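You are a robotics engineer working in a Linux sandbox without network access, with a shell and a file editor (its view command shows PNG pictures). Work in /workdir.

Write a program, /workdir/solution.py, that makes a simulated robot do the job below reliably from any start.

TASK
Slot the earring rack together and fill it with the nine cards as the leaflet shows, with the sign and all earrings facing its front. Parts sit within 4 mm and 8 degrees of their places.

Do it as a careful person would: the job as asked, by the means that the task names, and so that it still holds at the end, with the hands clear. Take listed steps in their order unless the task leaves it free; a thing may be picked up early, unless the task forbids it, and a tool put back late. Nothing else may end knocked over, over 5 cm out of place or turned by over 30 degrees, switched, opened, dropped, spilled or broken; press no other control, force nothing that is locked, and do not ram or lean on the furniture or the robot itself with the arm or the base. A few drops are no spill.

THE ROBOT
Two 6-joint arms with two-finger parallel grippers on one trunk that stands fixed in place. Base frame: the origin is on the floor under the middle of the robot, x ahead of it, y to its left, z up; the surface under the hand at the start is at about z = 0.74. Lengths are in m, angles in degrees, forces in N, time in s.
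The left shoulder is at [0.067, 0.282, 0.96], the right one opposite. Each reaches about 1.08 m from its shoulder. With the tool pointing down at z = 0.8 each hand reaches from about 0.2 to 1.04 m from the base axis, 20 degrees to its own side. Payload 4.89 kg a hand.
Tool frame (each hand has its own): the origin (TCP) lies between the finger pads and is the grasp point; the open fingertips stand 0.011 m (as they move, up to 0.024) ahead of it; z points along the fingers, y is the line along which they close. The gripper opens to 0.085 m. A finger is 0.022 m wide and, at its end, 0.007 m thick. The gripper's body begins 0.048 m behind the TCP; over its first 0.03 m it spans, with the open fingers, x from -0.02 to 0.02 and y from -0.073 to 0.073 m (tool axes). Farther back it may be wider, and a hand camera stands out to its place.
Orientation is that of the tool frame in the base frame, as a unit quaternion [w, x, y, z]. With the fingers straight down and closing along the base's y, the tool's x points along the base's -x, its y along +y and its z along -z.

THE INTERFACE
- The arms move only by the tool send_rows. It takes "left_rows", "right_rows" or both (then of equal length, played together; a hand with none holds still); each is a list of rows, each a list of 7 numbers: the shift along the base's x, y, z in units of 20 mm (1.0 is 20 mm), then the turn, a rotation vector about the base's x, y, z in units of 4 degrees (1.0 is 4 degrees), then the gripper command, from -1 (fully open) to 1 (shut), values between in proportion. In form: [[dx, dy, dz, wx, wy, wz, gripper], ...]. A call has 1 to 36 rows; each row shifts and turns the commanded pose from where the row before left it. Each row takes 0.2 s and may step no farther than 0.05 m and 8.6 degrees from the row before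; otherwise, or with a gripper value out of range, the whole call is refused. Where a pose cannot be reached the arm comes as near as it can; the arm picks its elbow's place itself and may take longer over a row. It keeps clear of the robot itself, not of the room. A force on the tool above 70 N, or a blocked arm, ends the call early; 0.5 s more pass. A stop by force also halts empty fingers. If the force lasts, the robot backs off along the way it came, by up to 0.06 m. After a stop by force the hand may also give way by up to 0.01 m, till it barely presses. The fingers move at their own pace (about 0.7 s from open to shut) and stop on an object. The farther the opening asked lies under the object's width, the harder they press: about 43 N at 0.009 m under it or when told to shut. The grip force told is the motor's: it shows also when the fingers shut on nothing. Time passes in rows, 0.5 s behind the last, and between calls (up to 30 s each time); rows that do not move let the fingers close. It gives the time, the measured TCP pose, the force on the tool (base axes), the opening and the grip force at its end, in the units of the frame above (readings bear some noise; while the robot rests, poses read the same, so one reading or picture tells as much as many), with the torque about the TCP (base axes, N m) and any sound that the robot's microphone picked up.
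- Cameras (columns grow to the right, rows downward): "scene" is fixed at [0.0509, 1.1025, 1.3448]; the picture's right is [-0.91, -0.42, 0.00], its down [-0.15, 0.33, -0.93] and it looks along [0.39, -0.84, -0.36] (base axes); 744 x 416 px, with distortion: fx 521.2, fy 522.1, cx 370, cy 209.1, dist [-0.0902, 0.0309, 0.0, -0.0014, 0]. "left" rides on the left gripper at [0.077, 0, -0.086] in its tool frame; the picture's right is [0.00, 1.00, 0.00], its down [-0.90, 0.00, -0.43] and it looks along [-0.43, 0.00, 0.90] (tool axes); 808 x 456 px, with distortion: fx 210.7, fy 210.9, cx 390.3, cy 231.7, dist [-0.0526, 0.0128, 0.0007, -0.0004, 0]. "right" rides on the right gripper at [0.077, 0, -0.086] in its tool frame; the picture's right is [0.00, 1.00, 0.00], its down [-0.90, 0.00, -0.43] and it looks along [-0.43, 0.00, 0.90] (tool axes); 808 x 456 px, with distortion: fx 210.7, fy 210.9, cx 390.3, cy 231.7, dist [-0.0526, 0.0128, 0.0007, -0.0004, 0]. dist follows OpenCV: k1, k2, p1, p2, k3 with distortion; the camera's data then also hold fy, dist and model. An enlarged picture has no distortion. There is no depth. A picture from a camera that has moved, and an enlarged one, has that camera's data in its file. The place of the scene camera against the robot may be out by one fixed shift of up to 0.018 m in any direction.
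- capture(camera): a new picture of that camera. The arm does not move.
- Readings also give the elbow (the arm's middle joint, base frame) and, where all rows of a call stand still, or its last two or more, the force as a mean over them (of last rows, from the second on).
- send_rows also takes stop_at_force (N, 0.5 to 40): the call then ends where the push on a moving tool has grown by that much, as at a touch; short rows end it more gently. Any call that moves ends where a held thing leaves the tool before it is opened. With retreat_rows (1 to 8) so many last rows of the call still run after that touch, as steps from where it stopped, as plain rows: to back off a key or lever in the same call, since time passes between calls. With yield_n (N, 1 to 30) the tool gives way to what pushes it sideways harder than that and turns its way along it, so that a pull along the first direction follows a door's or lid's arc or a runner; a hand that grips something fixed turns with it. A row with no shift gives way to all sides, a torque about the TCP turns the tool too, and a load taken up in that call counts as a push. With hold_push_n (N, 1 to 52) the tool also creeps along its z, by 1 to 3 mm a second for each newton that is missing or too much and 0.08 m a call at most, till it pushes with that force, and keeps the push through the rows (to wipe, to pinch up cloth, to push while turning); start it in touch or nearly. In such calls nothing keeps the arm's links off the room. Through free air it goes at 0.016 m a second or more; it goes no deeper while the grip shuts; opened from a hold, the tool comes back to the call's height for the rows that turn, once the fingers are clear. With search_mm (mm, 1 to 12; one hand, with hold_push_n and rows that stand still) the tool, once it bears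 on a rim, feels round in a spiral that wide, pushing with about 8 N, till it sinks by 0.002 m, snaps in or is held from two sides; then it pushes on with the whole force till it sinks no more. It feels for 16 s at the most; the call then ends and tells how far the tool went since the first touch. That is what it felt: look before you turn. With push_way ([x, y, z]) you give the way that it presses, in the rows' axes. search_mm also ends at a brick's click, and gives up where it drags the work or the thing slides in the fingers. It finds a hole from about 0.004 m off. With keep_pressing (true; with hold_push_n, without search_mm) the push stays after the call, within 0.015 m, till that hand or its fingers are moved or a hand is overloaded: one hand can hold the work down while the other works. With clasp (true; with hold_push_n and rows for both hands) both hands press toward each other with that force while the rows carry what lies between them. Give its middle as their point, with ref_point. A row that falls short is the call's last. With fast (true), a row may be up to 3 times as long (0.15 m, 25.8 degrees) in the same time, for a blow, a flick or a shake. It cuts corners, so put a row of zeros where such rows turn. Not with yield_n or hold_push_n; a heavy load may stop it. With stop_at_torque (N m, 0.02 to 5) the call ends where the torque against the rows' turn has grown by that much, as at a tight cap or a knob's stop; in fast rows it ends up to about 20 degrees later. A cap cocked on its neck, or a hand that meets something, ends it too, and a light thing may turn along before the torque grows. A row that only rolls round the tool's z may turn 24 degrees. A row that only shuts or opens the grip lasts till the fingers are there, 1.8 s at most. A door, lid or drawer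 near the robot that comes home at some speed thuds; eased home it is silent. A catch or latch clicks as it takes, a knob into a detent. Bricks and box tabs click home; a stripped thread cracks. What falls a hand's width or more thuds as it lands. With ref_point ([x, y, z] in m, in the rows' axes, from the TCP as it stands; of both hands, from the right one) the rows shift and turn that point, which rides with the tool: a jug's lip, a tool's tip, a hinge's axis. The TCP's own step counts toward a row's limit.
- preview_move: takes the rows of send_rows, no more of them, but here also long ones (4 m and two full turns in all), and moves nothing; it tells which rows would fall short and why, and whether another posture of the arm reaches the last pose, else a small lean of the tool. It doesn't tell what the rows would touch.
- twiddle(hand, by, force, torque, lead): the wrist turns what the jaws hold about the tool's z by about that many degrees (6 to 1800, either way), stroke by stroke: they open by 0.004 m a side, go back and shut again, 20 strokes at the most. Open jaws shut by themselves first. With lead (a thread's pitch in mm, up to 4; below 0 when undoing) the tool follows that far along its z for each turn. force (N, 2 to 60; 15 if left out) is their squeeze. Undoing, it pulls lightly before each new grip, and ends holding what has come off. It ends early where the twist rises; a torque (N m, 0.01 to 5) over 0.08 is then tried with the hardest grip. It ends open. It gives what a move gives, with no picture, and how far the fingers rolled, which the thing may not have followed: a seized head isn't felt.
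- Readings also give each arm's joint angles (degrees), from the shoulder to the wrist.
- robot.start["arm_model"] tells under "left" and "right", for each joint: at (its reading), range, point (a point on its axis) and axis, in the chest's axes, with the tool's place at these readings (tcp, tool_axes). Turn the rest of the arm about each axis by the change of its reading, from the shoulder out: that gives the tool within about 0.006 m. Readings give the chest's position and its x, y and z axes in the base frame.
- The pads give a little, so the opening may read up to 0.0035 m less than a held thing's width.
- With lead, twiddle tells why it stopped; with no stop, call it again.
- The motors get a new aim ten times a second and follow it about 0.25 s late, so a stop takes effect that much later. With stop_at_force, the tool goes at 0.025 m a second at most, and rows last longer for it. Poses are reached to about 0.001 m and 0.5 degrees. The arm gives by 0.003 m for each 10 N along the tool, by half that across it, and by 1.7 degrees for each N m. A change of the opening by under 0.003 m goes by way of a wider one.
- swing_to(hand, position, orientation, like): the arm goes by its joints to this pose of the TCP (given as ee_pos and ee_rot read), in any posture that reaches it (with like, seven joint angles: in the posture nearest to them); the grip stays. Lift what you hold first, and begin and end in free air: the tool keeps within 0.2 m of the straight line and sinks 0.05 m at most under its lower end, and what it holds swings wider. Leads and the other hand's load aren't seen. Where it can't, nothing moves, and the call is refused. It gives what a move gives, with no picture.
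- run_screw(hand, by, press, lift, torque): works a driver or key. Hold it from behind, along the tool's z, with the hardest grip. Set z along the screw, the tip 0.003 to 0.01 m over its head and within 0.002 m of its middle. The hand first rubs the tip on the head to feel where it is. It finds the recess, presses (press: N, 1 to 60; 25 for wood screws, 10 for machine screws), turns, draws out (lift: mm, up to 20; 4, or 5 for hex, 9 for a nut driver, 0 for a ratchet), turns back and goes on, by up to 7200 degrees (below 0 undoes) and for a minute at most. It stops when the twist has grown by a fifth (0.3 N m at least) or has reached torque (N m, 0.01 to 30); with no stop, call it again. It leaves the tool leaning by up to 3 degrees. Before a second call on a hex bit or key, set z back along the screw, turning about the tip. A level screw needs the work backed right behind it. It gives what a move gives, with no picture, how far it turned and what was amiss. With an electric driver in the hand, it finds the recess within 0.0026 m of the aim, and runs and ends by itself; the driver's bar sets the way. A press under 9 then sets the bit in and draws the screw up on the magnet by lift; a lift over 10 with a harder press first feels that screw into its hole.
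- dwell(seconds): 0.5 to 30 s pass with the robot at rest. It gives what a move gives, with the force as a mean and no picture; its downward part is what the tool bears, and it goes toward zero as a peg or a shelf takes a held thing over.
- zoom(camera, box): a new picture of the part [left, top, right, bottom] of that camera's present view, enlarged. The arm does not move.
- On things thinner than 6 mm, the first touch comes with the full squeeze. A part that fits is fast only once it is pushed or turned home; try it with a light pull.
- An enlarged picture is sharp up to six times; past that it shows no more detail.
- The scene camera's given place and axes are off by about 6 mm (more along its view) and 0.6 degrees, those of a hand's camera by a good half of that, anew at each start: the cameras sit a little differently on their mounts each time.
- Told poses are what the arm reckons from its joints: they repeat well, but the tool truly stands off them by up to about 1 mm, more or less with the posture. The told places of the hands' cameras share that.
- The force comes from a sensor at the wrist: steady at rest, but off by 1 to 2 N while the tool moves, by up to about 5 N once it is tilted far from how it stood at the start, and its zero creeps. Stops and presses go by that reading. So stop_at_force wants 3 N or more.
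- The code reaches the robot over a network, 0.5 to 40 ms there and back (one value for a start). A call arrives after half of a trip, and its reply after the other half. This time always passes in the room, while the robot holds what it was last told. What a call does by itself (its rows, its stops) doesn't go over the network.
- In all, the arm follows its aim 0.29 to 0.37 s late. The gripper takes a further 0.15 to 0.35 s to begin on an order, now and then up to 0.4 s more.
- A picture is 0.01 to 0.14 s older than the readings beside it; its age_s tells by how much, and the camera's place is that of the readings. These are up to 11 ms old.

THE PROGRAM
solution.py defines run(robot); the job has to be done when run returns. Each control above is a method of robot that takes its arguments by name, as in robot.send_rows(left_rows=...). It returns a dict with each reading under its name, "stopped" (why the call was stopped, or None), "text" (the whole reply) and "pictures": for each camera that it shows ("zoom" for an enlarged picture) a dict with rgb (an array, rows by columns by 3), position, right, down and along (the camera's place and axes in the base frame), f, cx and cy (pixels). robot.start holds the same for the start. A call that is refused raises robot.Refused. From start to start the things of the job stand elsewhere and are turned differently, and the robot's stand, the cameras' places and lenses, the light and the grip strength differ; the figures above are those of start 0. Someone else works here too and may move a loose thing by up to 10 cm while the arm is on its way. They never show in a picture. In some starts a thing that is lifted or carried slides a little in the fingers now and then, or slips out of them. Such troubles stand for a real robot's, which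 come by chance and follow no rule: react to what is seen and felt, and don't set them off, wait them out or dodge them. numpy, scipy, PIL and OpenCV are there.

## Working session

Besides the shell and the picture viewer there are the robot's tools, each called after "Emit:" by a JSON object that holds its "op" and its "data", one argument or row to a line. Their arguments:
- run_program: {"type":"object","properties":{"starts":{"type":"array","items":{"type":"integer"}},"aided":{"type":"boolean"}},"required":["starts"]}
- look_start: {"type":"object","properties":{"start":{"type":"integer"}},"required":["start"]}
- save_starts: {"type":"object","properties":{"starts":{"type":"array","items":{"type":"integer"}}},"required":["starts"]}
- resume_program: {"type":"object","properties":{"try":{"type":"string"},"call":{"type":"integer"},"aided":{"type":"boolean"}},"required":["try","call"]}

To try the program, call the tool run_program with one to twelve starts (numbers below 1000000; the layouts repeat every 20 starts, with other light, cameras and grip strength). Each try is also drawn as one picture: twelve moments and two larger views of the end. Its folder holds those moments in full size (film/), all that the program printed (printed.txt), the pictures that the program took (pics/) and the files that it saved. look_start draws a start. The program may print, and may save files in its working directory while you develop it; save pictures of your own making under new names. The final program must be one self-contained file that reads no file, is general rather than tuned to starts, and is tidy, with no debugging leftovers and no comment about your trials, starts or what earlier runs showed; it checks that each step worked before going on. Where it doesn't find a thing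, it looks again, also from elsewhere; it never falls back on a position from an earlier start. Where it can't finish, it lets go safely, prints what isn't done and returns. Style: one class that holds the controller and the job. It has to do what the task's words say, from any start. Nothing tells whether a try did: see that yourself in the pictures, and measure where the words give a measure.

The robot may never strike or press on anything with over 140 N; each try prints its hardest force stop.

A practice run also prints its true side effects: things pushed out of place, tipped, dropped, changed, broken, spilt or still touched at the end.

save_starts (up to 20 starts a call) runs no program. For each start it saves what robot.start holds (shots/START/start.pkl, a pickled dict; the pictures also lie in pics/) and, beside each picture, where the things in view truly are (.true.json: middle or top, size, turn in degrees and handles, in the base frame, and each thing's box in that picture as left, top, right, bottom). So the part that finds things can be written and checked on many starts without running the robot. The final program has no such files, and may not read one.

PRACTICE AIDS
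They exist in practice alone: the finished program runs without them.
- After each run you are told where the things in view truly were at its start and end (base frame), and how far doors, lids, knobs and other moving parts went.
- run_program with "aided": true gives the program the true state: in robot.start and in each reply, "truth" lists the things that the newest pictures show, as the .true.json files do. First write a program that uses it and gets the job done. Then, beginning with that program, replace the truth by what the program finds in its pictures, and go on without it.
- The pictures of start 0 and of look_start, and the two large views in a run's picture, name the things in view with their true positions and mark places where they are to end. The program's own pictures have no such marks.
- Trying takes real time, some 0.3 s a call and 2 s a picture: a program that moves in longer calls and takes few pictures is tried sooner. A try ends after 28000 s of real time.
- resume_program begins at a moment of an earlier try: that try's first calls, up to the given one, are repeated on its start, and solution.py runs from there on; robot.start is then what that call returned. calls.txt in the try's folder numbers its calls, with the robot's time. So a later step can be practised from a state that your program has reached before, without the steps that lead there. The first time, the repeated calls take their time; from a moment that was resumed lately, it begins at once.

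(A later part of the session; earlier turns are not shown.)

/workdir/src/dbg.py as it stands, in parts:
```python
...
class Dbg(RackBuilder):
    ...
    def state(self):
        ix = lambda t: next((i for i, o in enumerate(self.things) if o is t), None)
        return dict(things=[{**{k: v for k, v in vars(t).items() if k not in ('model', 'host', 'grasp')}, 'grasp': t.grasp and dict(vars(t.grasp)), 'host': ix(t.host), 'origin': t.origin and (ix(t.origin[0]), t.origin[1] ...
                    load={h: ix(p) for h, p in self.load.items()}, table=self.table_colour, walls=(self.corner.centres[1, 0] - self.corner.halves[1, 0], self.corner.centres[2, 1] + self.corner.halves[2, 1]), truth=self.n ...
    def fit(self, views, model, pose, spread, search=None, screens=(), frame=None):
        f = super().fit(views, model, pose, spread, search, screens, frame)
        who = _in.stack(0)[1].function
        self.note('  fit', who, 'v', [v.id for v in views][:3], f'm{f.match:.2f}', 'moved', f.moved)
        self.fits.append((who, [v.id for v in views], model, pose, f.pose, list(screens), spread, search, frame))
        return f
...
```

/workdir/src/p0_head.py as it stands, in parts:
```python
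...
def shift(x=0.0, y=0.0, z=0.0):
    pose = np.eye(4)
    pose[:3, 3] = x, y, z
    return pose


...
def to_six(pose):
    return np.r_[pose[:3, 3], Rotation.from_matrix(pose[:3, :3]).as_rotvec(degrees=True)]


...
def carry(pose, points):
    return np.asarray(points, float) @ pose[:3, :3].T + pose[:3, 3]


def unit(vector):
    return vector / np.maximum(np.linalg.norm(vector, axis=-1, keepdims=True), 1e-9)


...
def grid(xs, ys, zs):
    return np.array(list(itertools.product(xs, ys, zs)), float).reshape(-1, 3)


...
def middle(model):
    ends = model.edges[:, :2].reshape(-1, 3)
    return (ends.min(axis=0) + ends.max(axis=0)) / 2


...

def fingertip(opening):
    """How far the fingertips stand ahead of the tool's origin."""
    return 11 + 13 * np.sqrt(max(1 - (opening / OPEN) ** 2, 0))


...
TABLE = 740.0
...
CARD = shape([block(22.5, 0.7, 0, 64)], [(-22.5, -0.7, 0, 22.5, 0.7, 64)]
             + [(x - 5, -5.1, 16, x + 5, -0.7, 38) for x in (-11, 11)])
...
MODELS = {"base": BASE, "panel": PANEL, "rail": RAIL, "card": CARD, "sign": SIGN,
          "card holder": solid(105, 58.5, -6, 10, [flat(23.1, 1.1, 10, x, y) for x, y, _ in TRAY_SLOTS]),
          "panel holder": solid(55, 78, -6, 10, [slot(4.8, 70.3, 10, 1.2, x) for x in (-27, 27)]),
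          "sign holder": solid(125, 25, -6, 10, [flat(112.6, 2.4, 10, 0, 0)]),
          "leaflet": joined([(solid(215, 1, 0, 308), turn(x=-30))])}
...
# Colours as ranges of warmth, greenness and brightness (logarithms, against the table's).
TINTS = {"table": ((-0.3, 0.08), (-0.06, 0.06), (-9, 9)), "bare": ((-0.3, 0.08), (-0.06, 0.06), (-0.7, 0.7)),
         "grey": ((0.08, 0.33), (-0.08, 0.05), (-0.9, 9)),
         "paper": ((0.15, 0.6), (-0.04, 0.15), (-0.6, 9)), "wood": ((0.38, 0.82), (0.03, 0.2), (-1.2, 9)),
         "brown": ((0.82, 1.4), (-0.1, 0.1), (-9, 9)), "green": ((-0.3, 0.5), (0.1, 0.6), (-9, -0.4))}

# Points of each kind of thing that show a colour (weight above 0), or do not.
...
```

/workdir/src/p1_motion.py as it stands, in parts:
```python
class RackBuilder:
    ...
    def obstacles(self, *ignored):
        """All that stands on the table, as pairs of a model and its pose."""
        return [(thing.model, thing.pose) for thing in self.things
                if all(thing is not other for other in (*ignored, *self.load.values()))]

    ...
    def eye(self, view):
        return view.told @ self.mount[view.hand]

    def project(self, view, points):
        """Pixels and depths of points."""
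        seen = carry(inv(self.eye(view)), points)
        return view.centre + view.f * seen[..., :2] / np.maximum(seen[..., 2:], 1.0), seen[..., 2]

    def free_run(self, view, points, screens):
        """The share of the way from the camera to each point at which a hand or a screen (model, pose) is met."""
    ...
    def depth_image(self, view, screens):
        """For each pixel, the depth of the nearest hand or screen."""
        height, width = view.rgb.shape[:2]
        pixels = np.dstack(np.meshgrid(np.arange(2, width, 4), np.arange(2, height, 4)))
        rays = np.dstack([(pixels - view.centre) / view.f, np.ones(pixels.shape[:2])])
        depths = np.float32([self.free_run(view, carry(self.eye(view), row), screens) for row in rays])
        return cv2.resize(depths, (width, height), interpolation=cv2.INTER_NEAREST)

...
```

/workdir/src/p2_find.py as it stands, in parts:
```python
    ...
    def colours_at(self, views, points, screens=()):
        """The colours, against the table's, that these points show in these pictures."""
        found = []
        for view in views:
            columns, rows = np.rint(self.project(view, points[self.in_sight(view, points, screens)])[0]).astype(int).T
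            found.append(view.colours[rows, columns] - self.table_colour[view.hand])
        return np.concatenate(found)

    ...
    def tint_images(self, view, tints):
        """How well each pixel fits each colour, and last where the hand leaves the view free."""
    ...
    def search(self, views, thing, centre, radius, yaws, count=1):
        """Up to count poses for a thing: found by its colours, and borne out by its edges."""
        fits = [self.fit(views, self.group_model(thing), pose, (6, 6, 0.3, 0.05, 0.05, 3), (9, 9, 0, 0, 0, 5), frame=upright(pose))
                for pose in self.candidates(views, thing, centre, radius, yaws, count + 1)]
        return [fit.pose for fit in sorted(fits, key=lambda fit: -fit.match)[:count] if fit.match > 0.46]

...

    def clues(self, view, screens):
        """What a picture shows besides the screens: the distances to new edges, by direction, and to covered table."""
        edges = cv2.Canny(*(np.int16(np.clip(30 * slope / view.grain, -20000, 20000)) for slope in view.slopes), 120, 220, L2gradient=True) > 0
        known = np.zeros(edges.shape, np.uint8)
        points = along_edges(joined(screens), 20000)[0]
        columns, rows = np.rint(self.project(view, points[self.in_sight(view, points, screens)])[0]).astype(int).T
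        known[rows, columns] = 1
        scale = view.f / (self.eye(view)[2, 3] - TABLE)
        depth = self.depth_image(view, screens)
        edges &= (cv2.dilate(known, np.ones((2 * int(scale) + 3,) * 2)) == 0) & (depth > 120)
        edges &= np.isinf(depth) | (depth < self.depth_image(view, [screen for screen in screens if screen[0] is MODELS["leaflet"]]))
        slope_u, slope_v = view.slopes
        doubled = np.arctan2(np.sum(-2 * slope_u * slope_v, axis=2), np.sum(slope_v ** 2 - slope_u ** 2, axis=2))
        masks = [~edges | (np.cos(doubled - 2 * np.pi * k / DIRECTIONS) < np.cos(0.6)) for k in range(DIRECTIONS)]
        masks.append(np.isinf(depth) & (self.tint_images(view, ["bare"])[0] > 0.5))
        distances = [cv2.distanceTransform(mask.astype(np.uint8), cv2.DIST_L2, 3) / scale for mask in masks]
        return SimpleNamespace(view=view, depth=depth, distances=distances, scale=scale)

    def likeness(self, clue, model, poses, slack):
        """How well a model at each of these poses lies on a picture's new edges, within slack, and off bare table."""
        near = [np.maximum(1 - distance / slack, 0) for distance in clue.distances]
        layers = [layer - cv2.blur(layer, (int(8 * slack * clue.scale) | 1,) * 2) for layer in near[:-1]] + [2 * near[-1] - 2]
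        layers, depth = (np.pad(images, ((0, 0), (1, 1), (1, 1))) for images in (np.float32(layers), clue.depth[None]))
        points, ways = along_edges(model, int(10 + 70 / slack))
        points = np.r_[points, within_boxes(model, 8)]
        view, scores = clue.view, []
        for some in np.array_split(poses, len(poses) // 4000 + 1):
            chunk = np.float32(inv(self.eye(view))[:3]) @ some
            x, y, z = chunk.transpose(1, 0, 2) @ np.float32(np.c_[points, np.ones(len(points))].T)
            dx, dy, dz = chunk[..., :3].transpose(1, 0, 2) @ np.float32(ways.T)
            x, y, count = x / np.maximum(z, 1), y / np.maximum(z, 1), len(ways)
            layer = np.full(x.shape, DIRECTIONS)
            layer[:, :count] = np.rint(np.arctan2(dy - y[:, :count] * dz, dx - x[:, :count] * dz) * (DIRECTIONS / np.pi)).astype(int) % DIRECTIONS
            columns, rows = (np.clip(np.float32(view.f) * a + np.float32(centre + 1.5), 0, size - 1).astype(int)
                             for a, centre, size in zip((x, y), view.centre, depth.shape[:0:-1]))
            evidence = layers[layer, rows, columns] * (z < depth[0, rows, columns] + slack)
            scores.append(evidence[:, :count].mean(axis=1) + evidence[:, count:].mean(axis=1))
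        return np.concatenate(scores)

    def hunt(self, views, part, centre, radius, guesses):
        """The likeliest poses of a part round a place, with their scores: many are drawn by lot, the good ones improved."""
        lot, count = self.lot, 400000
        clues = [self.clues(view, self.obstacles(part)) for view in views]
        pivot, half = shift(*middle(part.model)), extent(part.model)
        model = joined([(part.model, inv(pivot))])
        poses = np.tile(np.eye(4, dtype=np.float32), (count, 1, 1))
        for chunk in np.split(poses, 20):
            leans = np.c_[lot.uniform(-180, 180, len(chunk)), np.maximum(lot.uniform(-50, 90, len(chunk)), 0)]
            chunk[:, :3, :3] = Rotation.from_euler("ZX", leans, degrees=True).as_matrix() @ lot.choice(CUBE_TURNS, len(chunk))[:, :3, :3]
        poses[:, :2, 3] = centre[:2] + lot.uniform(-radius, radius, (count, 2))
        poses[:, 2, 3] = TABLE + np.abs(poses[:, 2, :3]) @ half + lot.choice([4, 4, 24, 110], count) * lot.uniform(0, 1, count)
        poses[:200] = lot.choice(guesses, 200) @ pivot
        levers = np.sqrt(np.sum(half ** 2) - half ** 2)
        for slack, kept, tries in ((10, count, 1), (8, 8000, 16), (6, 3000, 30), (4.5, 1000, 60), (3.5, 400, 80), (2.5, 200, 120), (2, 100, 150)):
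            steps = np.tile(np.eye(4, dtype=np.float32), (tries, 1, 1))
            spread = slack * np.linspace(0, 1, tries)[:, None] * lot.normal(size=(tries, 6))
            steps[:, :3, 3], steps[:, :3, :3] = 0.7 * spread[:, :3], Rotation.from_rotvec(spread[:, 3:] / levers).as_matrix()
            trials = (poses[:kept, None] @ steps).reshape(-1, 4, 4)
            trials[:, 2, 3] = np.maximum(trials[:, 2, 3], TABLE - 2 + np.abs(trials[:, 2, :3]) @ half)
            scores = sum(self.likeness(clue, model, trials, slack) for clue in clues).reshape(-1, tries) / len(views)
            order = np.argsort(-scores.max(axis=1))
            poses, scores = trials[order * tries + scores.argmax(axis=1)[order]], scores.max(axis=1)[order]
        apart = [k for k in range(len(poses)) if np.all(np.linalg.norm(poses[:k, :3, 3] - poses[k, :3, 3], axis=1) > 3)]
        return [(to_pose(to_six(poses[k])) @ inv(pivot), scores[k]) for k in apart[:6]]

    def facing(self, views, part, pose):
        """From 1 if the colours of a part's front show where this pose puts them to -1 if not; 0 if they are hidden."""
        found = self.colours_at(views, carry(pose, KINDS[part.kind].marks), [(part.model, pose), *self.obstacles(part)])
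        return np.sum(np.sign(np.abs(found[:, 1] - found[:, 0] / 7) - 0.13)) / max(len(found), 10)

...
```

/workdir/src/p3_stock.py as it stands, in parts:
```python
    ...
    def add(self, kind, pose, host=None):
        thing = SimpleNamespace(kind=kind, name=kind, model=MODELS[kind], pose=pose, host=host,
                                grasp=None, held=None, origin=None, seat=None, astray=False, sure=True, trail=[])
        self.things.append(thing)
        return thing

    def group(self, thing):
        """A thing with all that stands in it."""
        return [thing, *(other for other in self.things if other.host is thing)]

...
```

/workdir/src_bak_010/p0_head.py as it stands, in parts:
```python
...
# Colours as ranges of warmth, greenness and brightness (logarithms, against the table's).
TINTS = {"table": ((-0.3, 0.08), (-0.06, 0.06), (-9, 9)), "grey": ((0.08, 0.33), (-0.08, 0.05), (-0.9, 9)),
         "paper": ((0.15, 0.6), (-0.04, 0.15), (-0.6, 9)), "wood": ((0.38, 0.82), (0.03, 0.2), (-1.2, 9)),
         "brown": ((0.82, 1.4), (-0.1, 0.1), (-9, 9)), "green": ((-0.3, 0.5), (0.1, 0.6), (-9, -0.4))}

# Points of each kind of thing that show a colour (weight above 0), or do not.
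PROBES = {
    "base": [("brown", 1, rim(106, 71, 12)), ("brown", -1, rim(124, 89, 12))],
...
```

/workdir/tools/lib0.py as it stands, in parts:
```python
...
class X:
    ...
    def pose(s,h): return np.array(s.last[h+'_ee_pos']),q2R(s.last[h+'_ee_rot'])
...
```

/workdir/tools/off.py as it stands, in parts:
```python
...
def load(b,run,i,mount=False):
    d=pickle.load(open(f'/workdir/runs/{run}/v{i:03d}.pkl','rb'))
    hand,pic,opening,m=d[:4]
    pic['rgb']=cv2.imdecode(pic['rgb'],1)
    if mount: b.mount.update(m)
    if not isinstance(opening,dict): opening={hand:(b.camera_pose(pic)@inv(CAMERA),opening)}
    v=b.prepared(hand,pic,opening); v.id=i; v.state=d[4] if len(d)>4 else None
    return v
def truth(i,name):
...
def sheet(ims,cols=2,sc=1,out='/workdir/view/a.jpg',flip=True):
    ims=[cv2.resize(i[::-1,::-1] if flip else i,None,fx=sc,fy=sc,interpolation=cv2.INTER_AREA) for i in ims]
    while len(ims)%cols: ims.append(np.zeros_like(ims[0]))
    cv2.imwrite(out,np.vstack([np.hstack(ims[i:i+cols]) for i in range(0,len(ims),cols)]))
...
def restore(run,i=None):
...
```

```bash
cd /workdir/tools && cat > cases.py <<'EOF'
from off import *
def cases(*prefixes):
    """every hunt of the runs: run, call, views, name, located pose (or None), truth centres near in time"""
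    out=[]
    for pre in prefixes:
      for d in sorted(glob.glob(f'/workdir/runs/{pre}*'),key=lambda d:int(d.split('start')[1])):
        run=d.split('/')[-1]; L=open(d+'/log.txt').read().split('\n'); T=[]; first=None; fresh=True; nth=0
        for i,l in enumerate(L):
            m=re.search(r'TRUTH (.*?) \[(.*?)\]',l)
            if m: T.append((m.group(1),np.array(m.group(2).split(),float)))
            if 'slipped' in l: fresh=True
            m=re.search(r'fit locate v \[(\d+)',l)
            if m: first=int(m.group(1))
            m=re.search(r'\[(\d+) .*HUNT (.*?) \[',l)
            if m: out.append(NS(run=run,call=int(m.group(1)),first=first,name=m.group(2),pose=None,truth=[t for n,t in T if m.group(2).split()[0] in n],fresh=fresh,level=nth)); nth+=1
            m=re.search(r'LOCATE (.*?) \[(.*?)\] y \[(.*?)\] z \[(.*?)\]',l)
            if m:
                c,y,z=(np.array(g.split(),float) for g in m.groups()[1:]); y=unit(y); z=unit(z-(z@y)*y)
                P=shift(*c); P[:3,:3]=np.c_[np.cross(y,z),y,z]
                kind=m.group(1).split()[-1]; out[-1].pose=P@shift(*-middle(MODELS[kind])); fresh=False; nth=0
                out[-1].err=min([np.linalg.norm(c-t) for t in out[-1].truth] or [999])
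            if 'SETBACK' in l: nth=0
    return out
def setup(c,views=True):
    b,v=restore(c.run,c.first)
    V=[v]
    for i in range(c.first+1,c.first+5):
        if views and glob.glob(f'/workdir/runs/{c.run}/v{i:03d}.pkl'):
            u=load(b,c.run,i,True)
            if any(t['astray'] for t in u.state['things']): V.append(u)
    part=next(t for t in b.things if t.name==c.name and t.astray)
    return b,V,part
EOF
cat > t_tint.py <<'EOF'
from cases import *
seen=set()
for c in cases('015','018'):
    if c.pose is None or 'card' not in c.name or c.err>6: continue
    key=(c.run,c.name,tuple((c.pose[:2,3]/25).round()))
    if key in seen: continue
    seen.add(key)
    try: b,V,part=setup(c)
    except StopIteration: continue
    row=[]
    for v in V:
        P=carry(c.pose,np.r_[grid(range(-17,18,4),[-0.8],(6,10,46,50)),grid(range(-17,18,4),[0.8],range(8,58,6))])
        f=b.colours_at([v],P,[(CARD,c.pose),*b.obstacles(part)])
        if len(f)>15: row.append(np.median(f,axis=0))
    if row: row=np.array(row); print(c.run[2:],c.name[:5],'lo',row.min(0),'hi',row.max(0),flush=True)
EOF
python3 t_tint.py | sort -k2,2 -s | cut -c1-90
```

```text
5_start1 black lo [ 0.23 -0.02 -0.92] hi [ 0.27 -0.01 -0.74]
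5_start2 black lo [ 0.2  -0.01 -1.03] hi [ 0.23 -0.   -0.9 ]
5_start2 black lo [ 0.24 -0.01 -1.  ] hi [ 0.28  0.   -0.25]
5_start7 black lo [ 0.15 -0.01 -2.02] hi [ 0.44  0.02 -0.61]
5_start8 black lo [ 0.24 -0.   -0.95] hi [ 0.27  0.   -0.53]
5_start8 black lo [ 0.24 -0.01 -0.83] hi [ 0.29 -0.   -0.3 ]
5_start13 black lo [ 0.25 -0.02 -0.96] hi [ 0.28 -0.01 -0.63]
5_start13 black lo [ 0.27 -0.02 -0.64] hi [ 0.28 -0.01 -0.54]
5_start13 black lo [ 0.24 -0.02 -0.78] hi [ 0.26 -0.01 -0.55]
5_start13 black lo [ 0.25 -0.02 -0.99] hi [ 0.25 -0.02 -0.8 ]
5_start13 black lo [ 0.25 -0.02 -1.07] hi [ 0.26 -0.02 -0.71]
5_start13 black lo [ 0.25 -0.02 -1.02] hi [ 0.27 -0.01 -0.78]
5_start13 black lo [ 0.25 -0.02 -1.14] hi [ 0.27 -0.01 -0.58]
5_start13 black lo [ 0.25 -0.02 -1.09] hi [ 0.26 -0.02 -0.67]
5_start13 black lo [ 0.25 -0.02 -1.09] hi [ 0.26 -0.01 -0.62]
5_start13 black lo [ 0.25 -0.02 -1.08] hi [ 0.26 -0.01 -0.65]
5_start13 black lo [ 0.25 -0.02 -1.  ] hi [ 0.27 -0.01 -0.63]
5_start13 black lo [ 0.25 -0.02 -0.81] hi [ 0.27 -0.01 -0.61]
5_start17 black lo [ 0.08 -0.03 -2.21] hi [ 0.69  0.05 -1.35]
5_start17 black lo [ 0.08 -0.03 -2.03] hi [ 0.21  0.01 -1.2 ]
8_start26 black lo [ 0.24 -0.01 -0.88] hi [ 0.28  0.   -0.14]
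8_start26 black lo [ 0.23 -0.01 -0.85] hi [ 0.25 -0.   -0.72]
8_start27 black lo [ 0.28 -0.01 -1.04] hi [ 0.29 -0.01 -0.73]
8_start27 black lo [ 0.28 -0.01 -0.99] hi [ 0.28 -0.01 -0.54]
8_start27 black lo [ 0.27 -0.02 -0.82] hi [ 0.28 -0.01 -0.57]
8_start27 black lo [ 0.27 -0.01 -0.84] hi [ 0.28 -0.01 -0.61]
8_start29 black lo [ 0.18 -0.02 -1.26] hi [ 0.2  -0.01 -1.1 ]
5_start0 brown lo [0.94 0.08 0.12] hi [0.94 0.08 0.12]
5_start3 brown lo [0.54 0.06 0.24] hi [0.82 0.14 0.46]
5_start3 brown lo [0.55 0.05 0.12] hi [0.83 0.14 0.46]
5_start3 brown lo [0.58 0.05 0.18] hi [0.79 0.13 0.43]
5_start3 brown lo [0.67 0.06 0.29] hi [0.74 0.09 0.35]
5_start3 brown lo [0.56 0.05 0.19] hi [0.83 0.13 0.44]
5_start14 brown lo [ 0.95  0.05 -1.  ] hi [ 0.96  0.06 -0.84]
5_start14 brown lo [ 0.86  0.04 -0.25] hi [0.91 0.06 0.29]
5_start14 brown lo [ 0.85  0.05 -0.14] hi [0.91 0.06 0.35]
5_start17 brown lo [0.82 0.05 0.08] hi [0.86 0.05 0.28]
5_start17 brown lo [0.79 0.05 0.1 ] hi [0.86 0.05 0.39]
5_start17 brown lo [ 0.7   0.05 -0.14] hi [0.88 0.1  0.5 ]
8_start20 brown lo [0.69 0.06 0.09] hi [0.87 0.07 0.4 ]
8_start28 brown lo [ 0.85  0.02 -1.02] hi [ 1.02  0.05 -0.1 ]
5_start1 white lo [0.19 0.01 0.42] hi [0.37 0.04 0.64]
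5_start1 white lo [ 0.25 -0.01  0.27] hi [0.37 0.02 0.56]
5_start1 white lo [ 0.34  0.02 -0.  ] hi [0.37 0.02 0.51]
5_start1 white lo [0.34 0.02 0.48] hi [0.34 0.02 0.48]
5_start1 white lo [0.32 0.02 0.46] hi [0.36 0.02 0.55]
5_start1 white lo [0.32 0.02 0.22] hi [0.36 0.03 0.57]
5_start1 white lo [0.34 0.02 0.24] hi [0.37 0.02 0.52]
5_start1 white lo [0.28 0.01 0.45] hi [0.33 0.02 0.54]
5_start2 white lo [ 0.28 -0.01  0.32] hi [0.37 0.02 0.54]
5_start2 white lo [0.33 0.01 0.38] hi [0.36 0.02 0.52]
5_start2 white lo [ 0.29 -0.01  0.25] hi [0.36 0.02 0.54]
5_start2 white lo [ 0.3  -0.    0.34] hi [0.36 0.02 0.54]
5_start2 white lo [ 0.28 -0.01  0.38] hi [0.37 0.02 0.54]
5_start2 white lo [ 0.28 -0.01  0.33] hi [0.37 0.02 0.54]
5_start7 white lo [ 0.29 -0.01  0.43] hi [0.35 0.01 0.43]
5_start7 white lo [ 0.27 -0.02  0.44] hi [ 0.27 -0.02  0.44]
5_start7 white lo [ 0.27 -0.02  0.37] hi [0.35 0.01 0.44]
5_start7 white lo [ 0.34  0.01 -0.66] hi [ 0.41  0.03 -0.14]
5_start12 white lo [ 0.38  0.01 -1.14] hi [0.52 0.02 0.36]
5_start13 white lo [0.24 0.01 0.27] hi [0.36 0.02 0.65]
5_start14 white lo [0.26 0.02 0.25] hi [0.35 0.03 0.61]
5_start14 white lo [0.24 0.02 0.56] hi [0.27 0.03 0.62]
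5_start14 white lo [0.22 0.02 0.49] hi [0.33 0.03 0.62]
5_start14 white lo [0.21 0.02 0.36] hi [0.36 0.03 0.62]
5_start14 white lo [0.22 0.02 0.44] hi [0.34 0.03 0.6 ]
5_start14 white lo [0.2  0.01 0.3 ] hi [0.36 0.03 0.62]
5_start14 white lo [0.19 0.   0.35] hi [0.36 0.03 0.62]
5_start17 white lo [0.29 0.02 0.46] hi [0.35 0.02 0.61]
5_start17 white lo [0.24 0.   0.45] hi [0.36 0.03 0.63]
5_start17 white lo [0.24 0.   0.52] hi [0.34 0.02 0.63]
5_start17 white lo [0.23 0.   0.6 ] hi [0.24 0.01 0.63]
5_start17 white lo [0.24 0.   0.63] hi [0.24 0.01 0.63]
8_start24 white lo [ 0.3   0.01 -0.04] hi [0.31 0.02 0.31]
8_start27 white lo [0.24 0.02 0.26] hi [0.35 0.03 0.5 ]
8_start28 white lo [ 0.27 -0.01  0.28] hi [0.36 0.02 0.4 ]
8_start28 white lo [ 0.25 -0.01  0.41] hi [0.27 0.   0.41]
```

```bash
cd /workdir && cp -r src src_bak_018 && python3 - <<'EOF'
import re
p='src/p0_head.py'; s=open(p).read()
s=s.replace('''TINTS = {"table": ((-0.3, 0.08), (-0.06, 0.06), (-9, 9)), "bare": ((-0.3, 0.08), (-0.06, 0.06), (-0.7, 0.7)),
         "grey": ((0.08, 0.33), (-0.08, 0.05), (-0.9, 9)),
         "paper": ((0.15, 0.6), (-0.04, 0.15), (-0.6, 9)), "wood": ((0.38, 0.82), (0.03, 0.2), (-1.2, 9)),
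         "brown": ((0.82, 1.4), (-0.1, 0.1), (-9, 9)), "green": ((-0.3, 0.5), (0.1, 0.6), (-9, -0.4))}
''','''TINTS = {"table": ((-0.3, 0.08), (-0.06, 0.06), (-9, 9)), "grey": ((0.08, 0.33), (-0.08, 0.05), (-0.9, 9)),
         "paper": ((0.15, 0.6), (-0.04, 0.15), (-0.6, 9)), "wood": ((0.38, 0.82), (0.03, 0.2), (-1.2, 9)),
         "brown": ((0.82, 1.4), (-0.1, 0.1), (-9, 9)), "green": ((-0.3, 0.5), (0.1, 0.6), (-9, -0.4)),
         "black card": ((0.06, 0.5), (-0.06, 0.05), (-9, -0.15)), "white card": ((0.14, 0.55), (-0.05, 0.055), (-1.3, 9)),
         "brown card": ((0.5, 1.15), (0.01, 0.18), (-1.3, 9)), "any wood": ((0.15, 1.0), (0, 0.25), (-9, 9))}
''')
s=s.replace('''def fingertip(opening):''','''def vivid(colours):
    """Whether these colours stand out from all greys, woods and browns."""
    return np.abs(colours[..., 1] - colours[..., 0] / 7) > 0.13


def fingertip(opening):''')
open(p,'w').write(s)
p='src/p2_find.py'; s=open(p).read()
s=s.replace('''    def clues(self, view, screens):
        """What a picture shows besides the screens: the distances to new edges, by direction, and to covered table."""
''','''    def clues(self, view, part):
        """What a picture shows of a part: the distances to edges that nothing else explains, by direction, and to its colours."""
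        screens = self.obstacles(part)
''')
s=s.replace('''        masks.append(np.isinf(depth) & (self.tint_images(view, ["bare"])[0] > 0.5))
''','''        tinted = self.tint_images(view, [part.name if part.kind == "card" else "any wood"])[0] > 0.4
        masks.append(~tinted & ~vivid(view.colours - self.table_colour[view.hand]))
''')
s=s.replace("within slack, and off bare table.","within slack, and on its own colours.")
s=s.replace("clues = [self.clues(view, self.obstacles(part)) for view in views]","clues = [self.clues(view, part) for view in views]")
s=s.replace("return np.sum(np.sign(np.abs(found[:, 1] - found[:, 0] / 7) - 0.13)) / max(len(found), 10)","return np.sum(2 * vivid(found) - 1) / max(len(found), 10)")
open(p,'w').write(s)
EOF
cd tools && cat > t_hunt2.py <<'EOF'
from cases import *
def pick():
    out=[]; seen={}
    for c in cases('015','018'):
        if not c.fresh: continue
        seen[c.run]=seen.get(c.run,0)+1
        out.append(c)
    return out
C=pick(); k,n=map(int,sys.argv[1:3]); only=sys.argv[3:]
for c in C[k::n]:
    if only and f'{c.run[2:]}@{c.call}' not in only: continue
    try: b,V,part=setup(c)
    except StopIteration: continue
    b.note=lambda *a:None; pivot=shift(*middle(part.model)); screens=b.obstacles(part)
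    centre=np.r_[(part.pose@pivot)[:2,3],TABLE+35]; radius=(75,150,260)[c.level%3]; t0=time.time()
    found=[(s,b.fit(V,part.model,p,(3,3,3,4,4,4),None,screens,p@pivot)) for p,s in b.hunt(V,part,centre,radius,[part.pose])]
    s,f=max(found,key=lambda q:q[0]+q[1].match); x=(f.pose@pivot)[:3,3]
    err=min([np.linalg.norm(x-t) for t in c.truth] or [999])
    inside=bool(c.truth) and np.abs(c.truth[-1][:2]-centre[:2]).max()<radius
    print(f'{c.run[2:]}@{c.call}',c.name[:5],'r',radius,'in' if inside else 'out',f's{s:.2f} m{f.match:.2f} n{f.samples}',x.round(),f'err{err:.0f}','was',f'{c.err:.0f}' if c.pose is not None else '-',flush=True)
EOF
python3 -c "
from cases import *
print(len([c for c in cases('015','018') if c.fresh]))"; export OMP_NUM_THREADS=1 OPENBLAS_NUM_THREADS=1; (timeout 570 python3 t_hunt2.py 0 2 > /tmp/h0.txt 2>&1 &); timeout 570 python3 t_hunt2.py 1 2 > /tmp/h1.txt 2>&1; sleep 5; cat /tmp/h0.txt /tmp/h1.txt | sort -V
```

```text
99
5_start0@118 rail r 75 out s0.39 m0.81 n660 [ 441. -158.  752.] err241 was 240
5_start0@170 black r 75 out s0.21 m0.64 n154 [602. 189. 786.] err999 was -
5_start0@180 black r 150 out s0.14 m0.80 n96 [602. 189. 776.] err999 was -
5_start0@190 black r 260 out s0.26 m0.77 n70 [763. 229. 777.] err999 was -
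5_start0@200 black r 75 out s0.21 m0.59 n143 [608. 245. 781.] err999 was -
5_start0@210 black r 150 out s0.16 m0.77 n94 [600. 189. 776.] err999 was -
5_start0@220 black r 260 out s0.25 m0.73 n67 [802. 222. 776.] err999 was -
5_start0@230 black r 75 out s0.21 m0.64 n162 [602. 190. 787.] err999 was -
5_start0@240 black r 150 out s0.17 m0.54 n94 [757. 232. 780.] err999 was -
5_start0@250 black r 260 out s0.28 m0.72 n65 [775. 227. 776.] err999 was -
5_start0@260 black r 75 out s0.21 m0.71 n141 [602. 190. 776.] err999 was -
5_start0@270 black r 150 out s0.17 m0.53 n95 [752. 233. 780.] err999 was -
5_start0@280 black r 260 out s0.28 m0.74 n65 [776. 227. 777.] err999 was 999
5_start0@434 brown r 75 in s0.13 m0.82 n44 [678. 257. 753.] err2 was 2
5_start1@168 black r 75 in s0.54 m0.93 n167 [570. -27. 754.] err4 was 4
5_start1@236 white r 75 in s0.51 m0.97 n237 [661.  45. 764.] err4 was 4
5_start1@314 white r 75 out s0.05 m1.00 n12 [567. -84. 794.] err151 was -
5_start1@324 white r 150 in s0.11 m0.79 n28 [732. 141. 751.] err90 was 4
5_start1@558 white r 75 out s0.09 m0.94 n16 [684.  14. 779.] err35 was -
5_start1@568 white r 150 in s0.42 m1.00 n113 [619. 191. 750.] err3 was 3
5_start1@1536 brown r 75 out s0.07 m0.42 n36 [ 705. -129.  779.] err124 was 4
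5_start2@193 black r 75 out s0.25 m0.43 n131 [633. -79. 787.] err38 was -
5_start2@203 black r 150 in s0.39 m0.86 n141 [647.  94. 749.] err4 was 4
5_start2@281 white r 75 in s0.51 m0.94 n213 [562. 102. 764.] err3 was 3
5_start2@859 white r 75 in s0.05 m0.65 n43 [684. 116. 747.] err4 was 3
5_start2@984 white r 75 in s0.07 m0.78 n23 [568. -88. 776.] err112 was -
5_start2@994 white r 150 in s0.08 m0.40 n20 [616. -89. 777.] err102 was -
5_start2@1005 white r 260 in s0.13 m0.65 n72 [790. 200. 761.] err129 was 156
5_start2@1024 brown r 75 in s0.05 m0.58 n12 [631. -10. 802.] err149 was 3
5_start2@1168 brown r 75 out s0.02 m0.65 n20 [684. 135. 749.] err222 was 197
5_start2@1187 brown r 75 in s0.02 m0.38 n79 [571.  25. 876.] err128 was 3
5_start3@272 brown r 75 in s0.63 m1.00 n236 [477. 123. 764.] err3 was 3
5_start5@219 white r 75 out s0.35 m0.93 n162 [531. 302. 779.] err301 was 301
5_start5@250 white r 75 out s0.36 m0.96 n157 [470. 356. 779.] err313 was 313
5_start5@299 brown r 75 out s0.33 m0.90 n152 [569. 315. 779.] err294 was 294
5_start7@147 black r 75 out s0.31 m0.62 n156 [601. 144. 779.] err999 was 999
5_start7@233 white r 75 in s0.54 m1.00 n185 [640.  40. 745.] err2 was 2
5_start7@325 white r 75 in s0.16 m0.59 n198 [669. -80. 863.] err18 was -
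5_start7@336 white r 150 in s0.20 m0.88 n138 [669. -80. 846.] err2 was 1
5_start8@174 black r 75 in s0.36 m0.93 n140 [621.  68. 751.] err2 was 2
5_start11@146 rail r 75 in s0.30 m0.81 n476 [ 557. -286.  752.] err2 was 2
5_start12@245 white r 75 in s0.23 m0.88 n192 [664. -91. 821.] err4 was -
5_start12@255 white r 150 in s0.21 m0.86 n153 [664. -91. 821.] err4 was 4
5_start13@151 black r 75 in s0.59 m0.90 n223 [602. 159. 752.] err2 was 2
5_start13@834 black r 75 out s0.49 m0.87 n195 [708. 194. 753.] err3 was 3
5_start13@1204 white r 75 in s0.60 m0.91 n240 [625. 155. 760.] err4 was 4
5_start13@1786 brown r 75 in s0.02 m0.47 n38 [665. 220. 758.] err108 was 3
5_start13@1855 brown r 75 in s0.13 m0.90 n41 [688. 140. 742.] err32 was 2
5_start14@205 white r 75 in s0.10 m0.64 n95 [524. -26. 784.] err11 was -
5_start14@215 white r 150 in s0.08 m0.77 n56 [518. -25. 782.] err5 was -
5_start14@225 white r 260 in s0.24 m0.40 n132 [308. -98. 742.] err221 was -
5_start14@235 white r 75 in s0.08 m0.70 n63 [509. -20. 780.] err8 was -
5_start14@245 white r 150 in s0.07 m0.77 n44 [513. -28. 778.] err3 was -
5_start14@255 white r 260 in s0.24 m0.43 n127 [ 308. -100.  742.] err222 was -
5_start14@265 white r 75 in s0.10 m0.81 n75 [513. -29. 781.] err4 was -
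5_start14@275 white r 150 in s0.07 m0.80 n46 [511. -35. 781.] err10 was -
5_start14@285 white r 260 in s0.24 m0.42 n132 [ 308. -100.  744.] err221 was -
5_start14@295 white r 75 in s0.09 m0.75 n72 [519. -24. 781.] err6 was -
5_start14@305 white r 150 in s0.07 m0.80 n41 [513. -28. 778.] err2 was -
5_start14@315 white r 260 in s0.22 m0.40 n127 [308. -94. 742.] err220 was -
5_start14@325 white r 75 in s0.08 m0.69 n74 [520. -24. 781.] err7 was -
5_start14@335 white r 150 in s0.08 m0.80 n35 [507. -19. 771.] err13 was -
5_start14@345 white r 260 in s0.23 m0.42 n131 [ 308. -101.  743.] err222 was -
5_start14@366 white r 75 in s0.57 m0.90 n236 [728. 203. 762.] err2 was 2
5_start14@1316 white r 75 out s0.48 m0.97 n159 [622. 174. 744.] err2 was 2
5_start14@1917 brown r 75 in s0.09 m0.37 n60 [ 612. -155.  787.] err102 was 4
5_start14@2172 brown r 75 in s0.64 m0.96 n234 [732.  69. 748.] err2 was 2
5_start17@172 black r 75 in s0.11 m0.79 n48 [649. -17. 776.] err61 was 4
5_start17@190 black r 75 out s0.24 m0.71 n140 [609. 211. 787.] err4 was 4
5_start17@223 white r 75 in s0.56 m0.95 n212 [623. 108. 750.] err2 was 2
5_start17@256 white r 75 in s0.44 m0.79 n226 [612. 108. 749.] err1 was 1
5_start17@1238 brown r 75 in s0.59 m0.77 n223 [604. 230. 764.] err3 was 3
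5_start17@1508 brown r 75 out s0.38 m0.73 n209 [546. 272. 766.] err2 was 106
8_start20@102 rail r 75 in s0.31 m0.68 n530 [ 682. -343.  753.] err3 was 3
8_start20@205 black r 75 out s0.20 m0.71 n139 [565. 264. 780.] err227 was 227
8_start20@225 black r 75 out s0.21 m0.76 n143 [566. 264. 779.] err227 was 228
8_start20@291 white r 75 out s0.20 m0.67 n174 [604. 262. 790.] err292 was 294
8_start20@374 brown r 75 in s0.50 m0.96 n220 [646. 331. 759.] err3 was 5
8_start20@424 sign r 75 out s0.42 m0.96 n234 [ 740. -300.  743.] err2 was 10
8_start20@441 sign r 75 in s0.58 m0.96 n282 [ 747. -304.  744.] err2 was 1
8_start22@177 black r 75 in s0.19 m0.63 n100 [612. -38. 767.] err71 was -
8_start22@187 black r 150 in s0.23 m0.77 n99 [611. -43. 770.] err71 was -
8_start22@198 black r 260 in s0.17 m0.94 n36 [595. -70. 802.] err86 was 91
8_start23@306 sign r 75 in s0.30 m0.96 n195 [ 648. -198.  763.] err1 was 1
8_start25@171 black r 75 out s0.15 m0.82 n65 [533.  63. 748.] err154 was 157
8_start26@308 black r 75 in s0.37 m0.90 n194 [574. 158. 758.] err3 was 4
```

```bash
cd /workdir/tools && cat > t_mask.py <<'EOF'
from cases import *
ims=[]
for c in cases('015','018'):
    if f'{c.run[2:]}@{c.call}' not in sys.argv[1:]: continue
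    b,V,part=setup(c); t=c.truth[-1] if c.pose is None or c.err>6 else carry(c.pose,middle(part.model))
    for v in V[:5]+[V[0]]*(5-len(V)):
        k=b.clues(v,part); im=v.rgb[:,:,::-1].copy()
        im[k.distances[-1]==0,2]=255; im[np.min(k.distances[:-1],axis=0)==0]=(0,255,255)
        u=b.project(v,t)[0]; s=int(v.f*110/np.linalg.norm(b.eye(v)[:3,3]-t))
        im=cv2.warpAffine(im,np.float32([[190/s,0,190-u[0]*190/s],[0,190/s,190-u[1]*190/s]]),(380,380))[:,:]
        im=im[::-1,::-1][50:330].copy(); cv2.putText(im,f'{c.run}@{c.call} {c.name}',(5,20),0,0.55,(255,255,255),2); ims.append(im)
sheet(ims,5,1,flip=False)
EOF
python3 t_mask.py 8_start22@177 5_start2@1024 5_start13@1786 5_start2@859 5_start1@324
```

```text
(no output)
```

View /workdir/view/a.jpg

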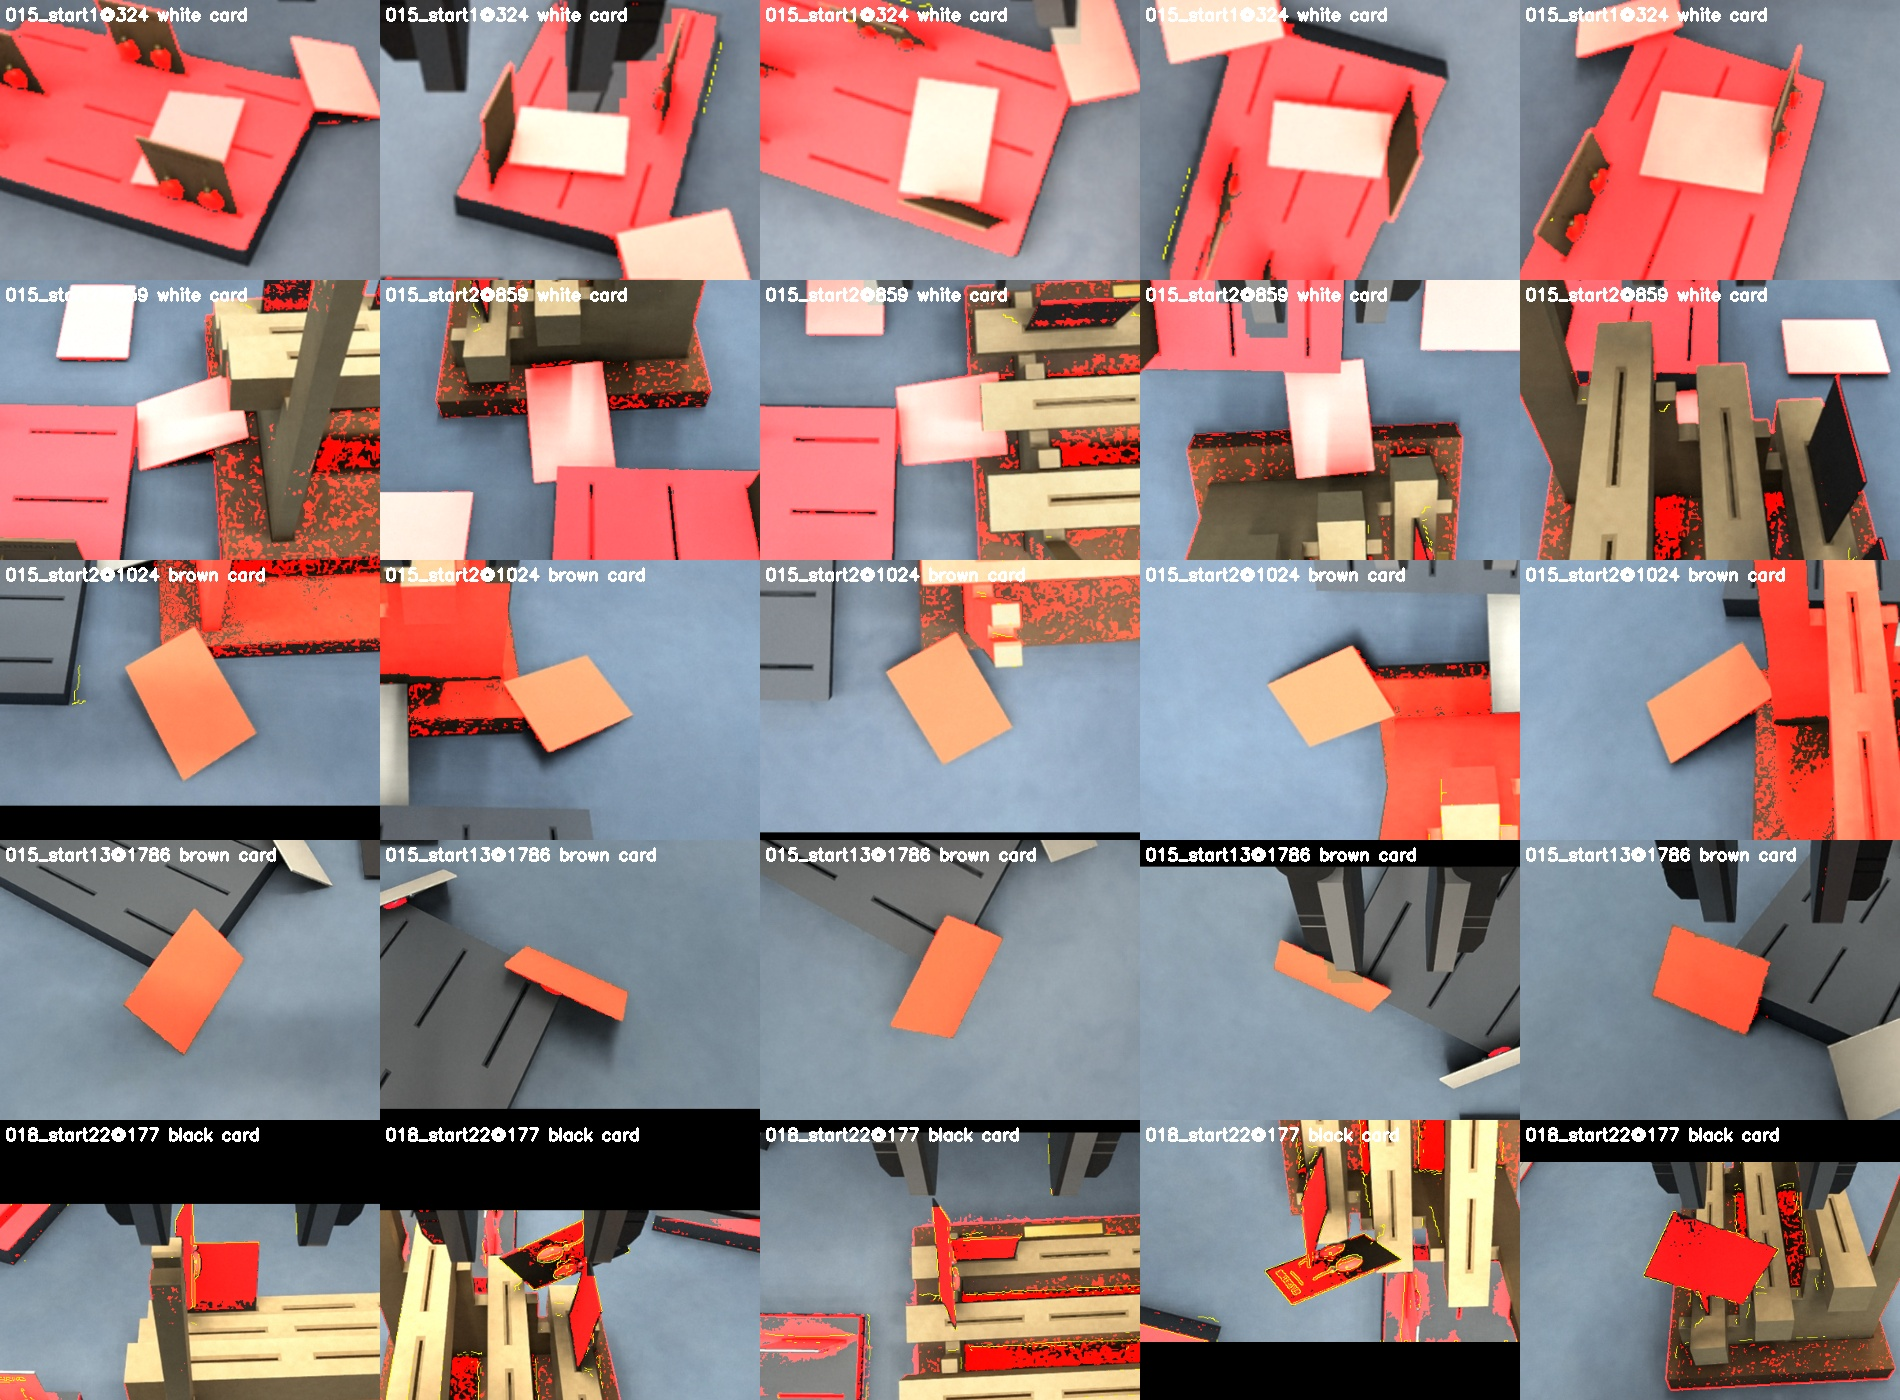

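```bash
cd /workdir/tools && python3 - <<'EOF'
from cases import *
for c in cases('015_start2'):
    if c.call!=1024: continue
    b,V,part=setup(c); print(c.first,[v.id for v in V],part.pose[:3,3])
    for t in b.things:
        if 'card' in t.name: print(t.name,carry(t.pose,middle(t.model)).round(),t.astray,t is part)
    print([round(v.grain,3) for v in V])
    v=V[0]; e=cv2.Canny(*(np.int16(np.clip(30 * slope / v.grain, -20000, 20000)) for slope in v.slopes), 120, 220, L2gradient=True) > 0; print(e.sum())
EOF
grep -n "^\[10[0-2][0-9] " ../runs/015_start2/log.txt | grep -v "play\|held" | cut -c1-150 | tail -22
```

```text
336 [336, 337, 338, 339, 340] [559.68  32.33 971.09]
card holder [554. 189. 749.] False False
white card [584. 114. 822.] False False
black card [652. -12. 815.] False False
brown card [ 559.   32. 1003.] True True
brown card [593. 188. 779.] False False
white card [608. -11. 866.] False False
black card [655. -75. 815.] False False
black card [ 658. -139.  815.] False False
brown card [554. 261. 779.] False False
white card [914. 167. 836.] False False
[0.034, 0.031, 0.032, 0.03, 0.037]
12446
1260:[1005 t3306 r4311] SETBACK no hand gets at the white card
1261:[1005 t3306 r4312] SETBACK no hand gets at the white card
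1262:[1005 t3306 r4312] GAVE UP white card no hand gets at the white card
1263:[1005 t3306 r4313] PICK brown card [512.   116.99 746.6 ] left tip [-8.  0. 50.] z [ 0.  0. -1.] w 1.4 world z [ 0.04  0.   -1.  ]
1264:[1007 t3329 r4324]   fit refit v [335] m0.85 moved [ 1.09  0.32  0.46 -0.01  0.   -0.03] doubt [0.08 0.18 0.16 0.09 0.06 0.05]
1271:[1011 t3339 r4332] FORCED DROP brown card [ 545.28   41.68 1046.54]
1272:[1012 t3347 r4338]   TRUTH brown earring card [495.  19. 748.] -61.0 104
1273:[1012 t3347 r4338]   TEXT heard: thud
1276:[1014 t3350 r4340] SETBACK the brown card slipped out of the fingers
1277:[1024 t3381 r4364]   fit refit v [336, 337, 338] m0.79 moved [ 0.7   0.44 -0.36 -0.   -0.04 -0.13] doubt [0.03 0.03 0.04 0.02 0.02 0.01]
1278:[1024 t3381 r4365]   fit refit v [336, 337, 338] m0.88 moved [ 1.24 -0.9  -0.58 -0.   -0.02 -0.67] doubt [0.32 0.61 0.45 0.1  0.1  0.34]
1279:[1024 t3381 r4365]   fit refit v [336, 337, 338] m0.00 moved [0. 0. 0. 0. 0. 0.] doubt [3.  3.  0.7 0.1 0.1 1.5]
1280:[1024 t3381 r4366]   fit refit v [336, 337, 338] m0.87 moved [-0.14 -0.18  0.03 -0.04  0.02  0.01] doubt [0.04 0.05 0.1  0.07 0.07 0.03]
1281:[1024 t3381 r4394]   fit locate v [336, 337, 338] m0.94 moved [-0.03 -0.61 -0.08 -1.28 -0.26  0.2 ] doubt [0.05 0.11 0.06 0.21 0.15 0.33]
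1282:[1024 t3381 r4394] HUNT brown card [(0.69, 0.94, array([494.,  18., 751.]))]
1283:[1024 t3381 r4394]   fit best_turn v [336, 337, 338] m0.94 moved [-0.   -0.   -0.   -0.01  0.    0.01] doubt [0.05 0.11 0.06 0.21 0.15 0.33]
1284:[1024 t3381 r4394]   fit best_turn v [336, 337, 338] m0.94 moved [-0.   -0.   -0.   -0.01  0.    0.01] doubt [0.05 0.11 0.06 0.21 0.15 0.33]
1285:[1024 t3381 r4394]   fit best_turn v [336, 337, 338] m0.94 moved [-0.   -0.   -0.   -0.01  0.    0.01] doubt [0.05 0.11 0.06 0.21 0.15 0.33]
1286:[1024 t3381 r4394]   fit best_turn v [336, 337, 338] m0.94 moved [-0.   -0.   -0.   -0.01  0.    0.01] doubt [0.05 0.11 0.06 0.21 0.15 0.33]
1287:[1024 t3381 r4394] TURNS [0.24 0.54 0.24 0.54] [0.94 0.94 0.94 0.94]
1288:[1024 t3381 r4394] LOCATE brown card [494.22  17.74 750.8 ] y [-0.27 -0.02  0.96] z [0.83 0.5  0.24] False False
1289:[1024 t3381 r4394] NUDGE left [494.22  17.74 755.5 ] [397.63  -8.14 755.5 ] -29.225655670954126 False 0 20
```

```bash
cd /workdir/tools && python3 - <<'EOF'
from cases import *
for c in cases('015_start2'):
    if c.call!=1024: continue
    b,V,part=setup(c); view=V[0]; screens=b.obstacles(part)
    e=cv2.Canny(*(np.int16(np.clip(30 * slope / view.grain, -20000, 20000)) for slope in view.slopes), 120, 220, L2gradient=True) > 0
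    depth=b.depth_image(view,screens); d2=b.depth_image(view, [s for s in screens if s[0] is MODELS["leaflet"]])
    u=b.project(view,carry(c.pose,[22.5,0,32]))[0].astype(int); sl=np.s_[u[1]-4:u[1]+5,u[0]-4:u[0]+5]
    print(u,e[sl].sum(),depth[sl].min(),d2[sl].min(),[ (t.name,t.pose[:3,3].round()) for t in b.things if 'card' not in t.name])
    k=b.clues(view,part); print(k.scale,np.min(k.distances[:-1],axis=0)[sl].min())
EOF
```

```text
[414  94] 14 210.41351 210.41351 [('base', array([606., -78., 746.])), ('rail', array([654., -76., 771.])), ('rail', array([614., -78., 801.])), ('rail', array([574., -80., 831.])), ('leaflet', array([ 867., -343.,  741.])), ('panel holder', array([838., 190., 747.])), ('panel', array([602.,   7., 746.])), ('panel', array([ 610., -163.,  746.])), ('sign holder', array([ 814., -415.,  746.])), ('sign', array([ 814., -415.,  746.]))]
2.0040735123818054 38.71452487439165
```

```bash
cd /workdir/tools && python3 - <<'EOF'
from cases import *
for c in cases('015_start2'):
    if c.call!=1024: continue
    b,V,part=setup(c); view=V[0]
    print({h:to_six(t) for h,t in view.tools.items()},b.eye(view)[:3,3])
    p=carry(c.pose,[22.5,0,32]); H=view.hands
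    for k in range(len(H.centres)):
        one=NS(edges=H.edges,centres=H.centres[k:k+1],halves=H.halves[k:k+1],axes=H.axes[k:k+1])
        v2=NS(**{**vars(view),'hands':one}); r=b.free_run(v2,p[None],[])
        if np.isfinite(r): print(k,H.centres[k],H.halves[k],r)
    print(b.free_run(view,p[None],[(t.model,t.pose) for t in b.things if t.kind=='leaflet']),b.free_run(view,p[None],[]))
EOF
```

```text
{'left': array([492.63,  31.58, 952.25,  -0.17, 164.6 ,  -0.66]), 'right': array([ 350.26, -350.39, 1099.89,    0.18, -179.89,    0.18])} [ 397.71   30.54 1011.45]
[0.84] [inf]
```

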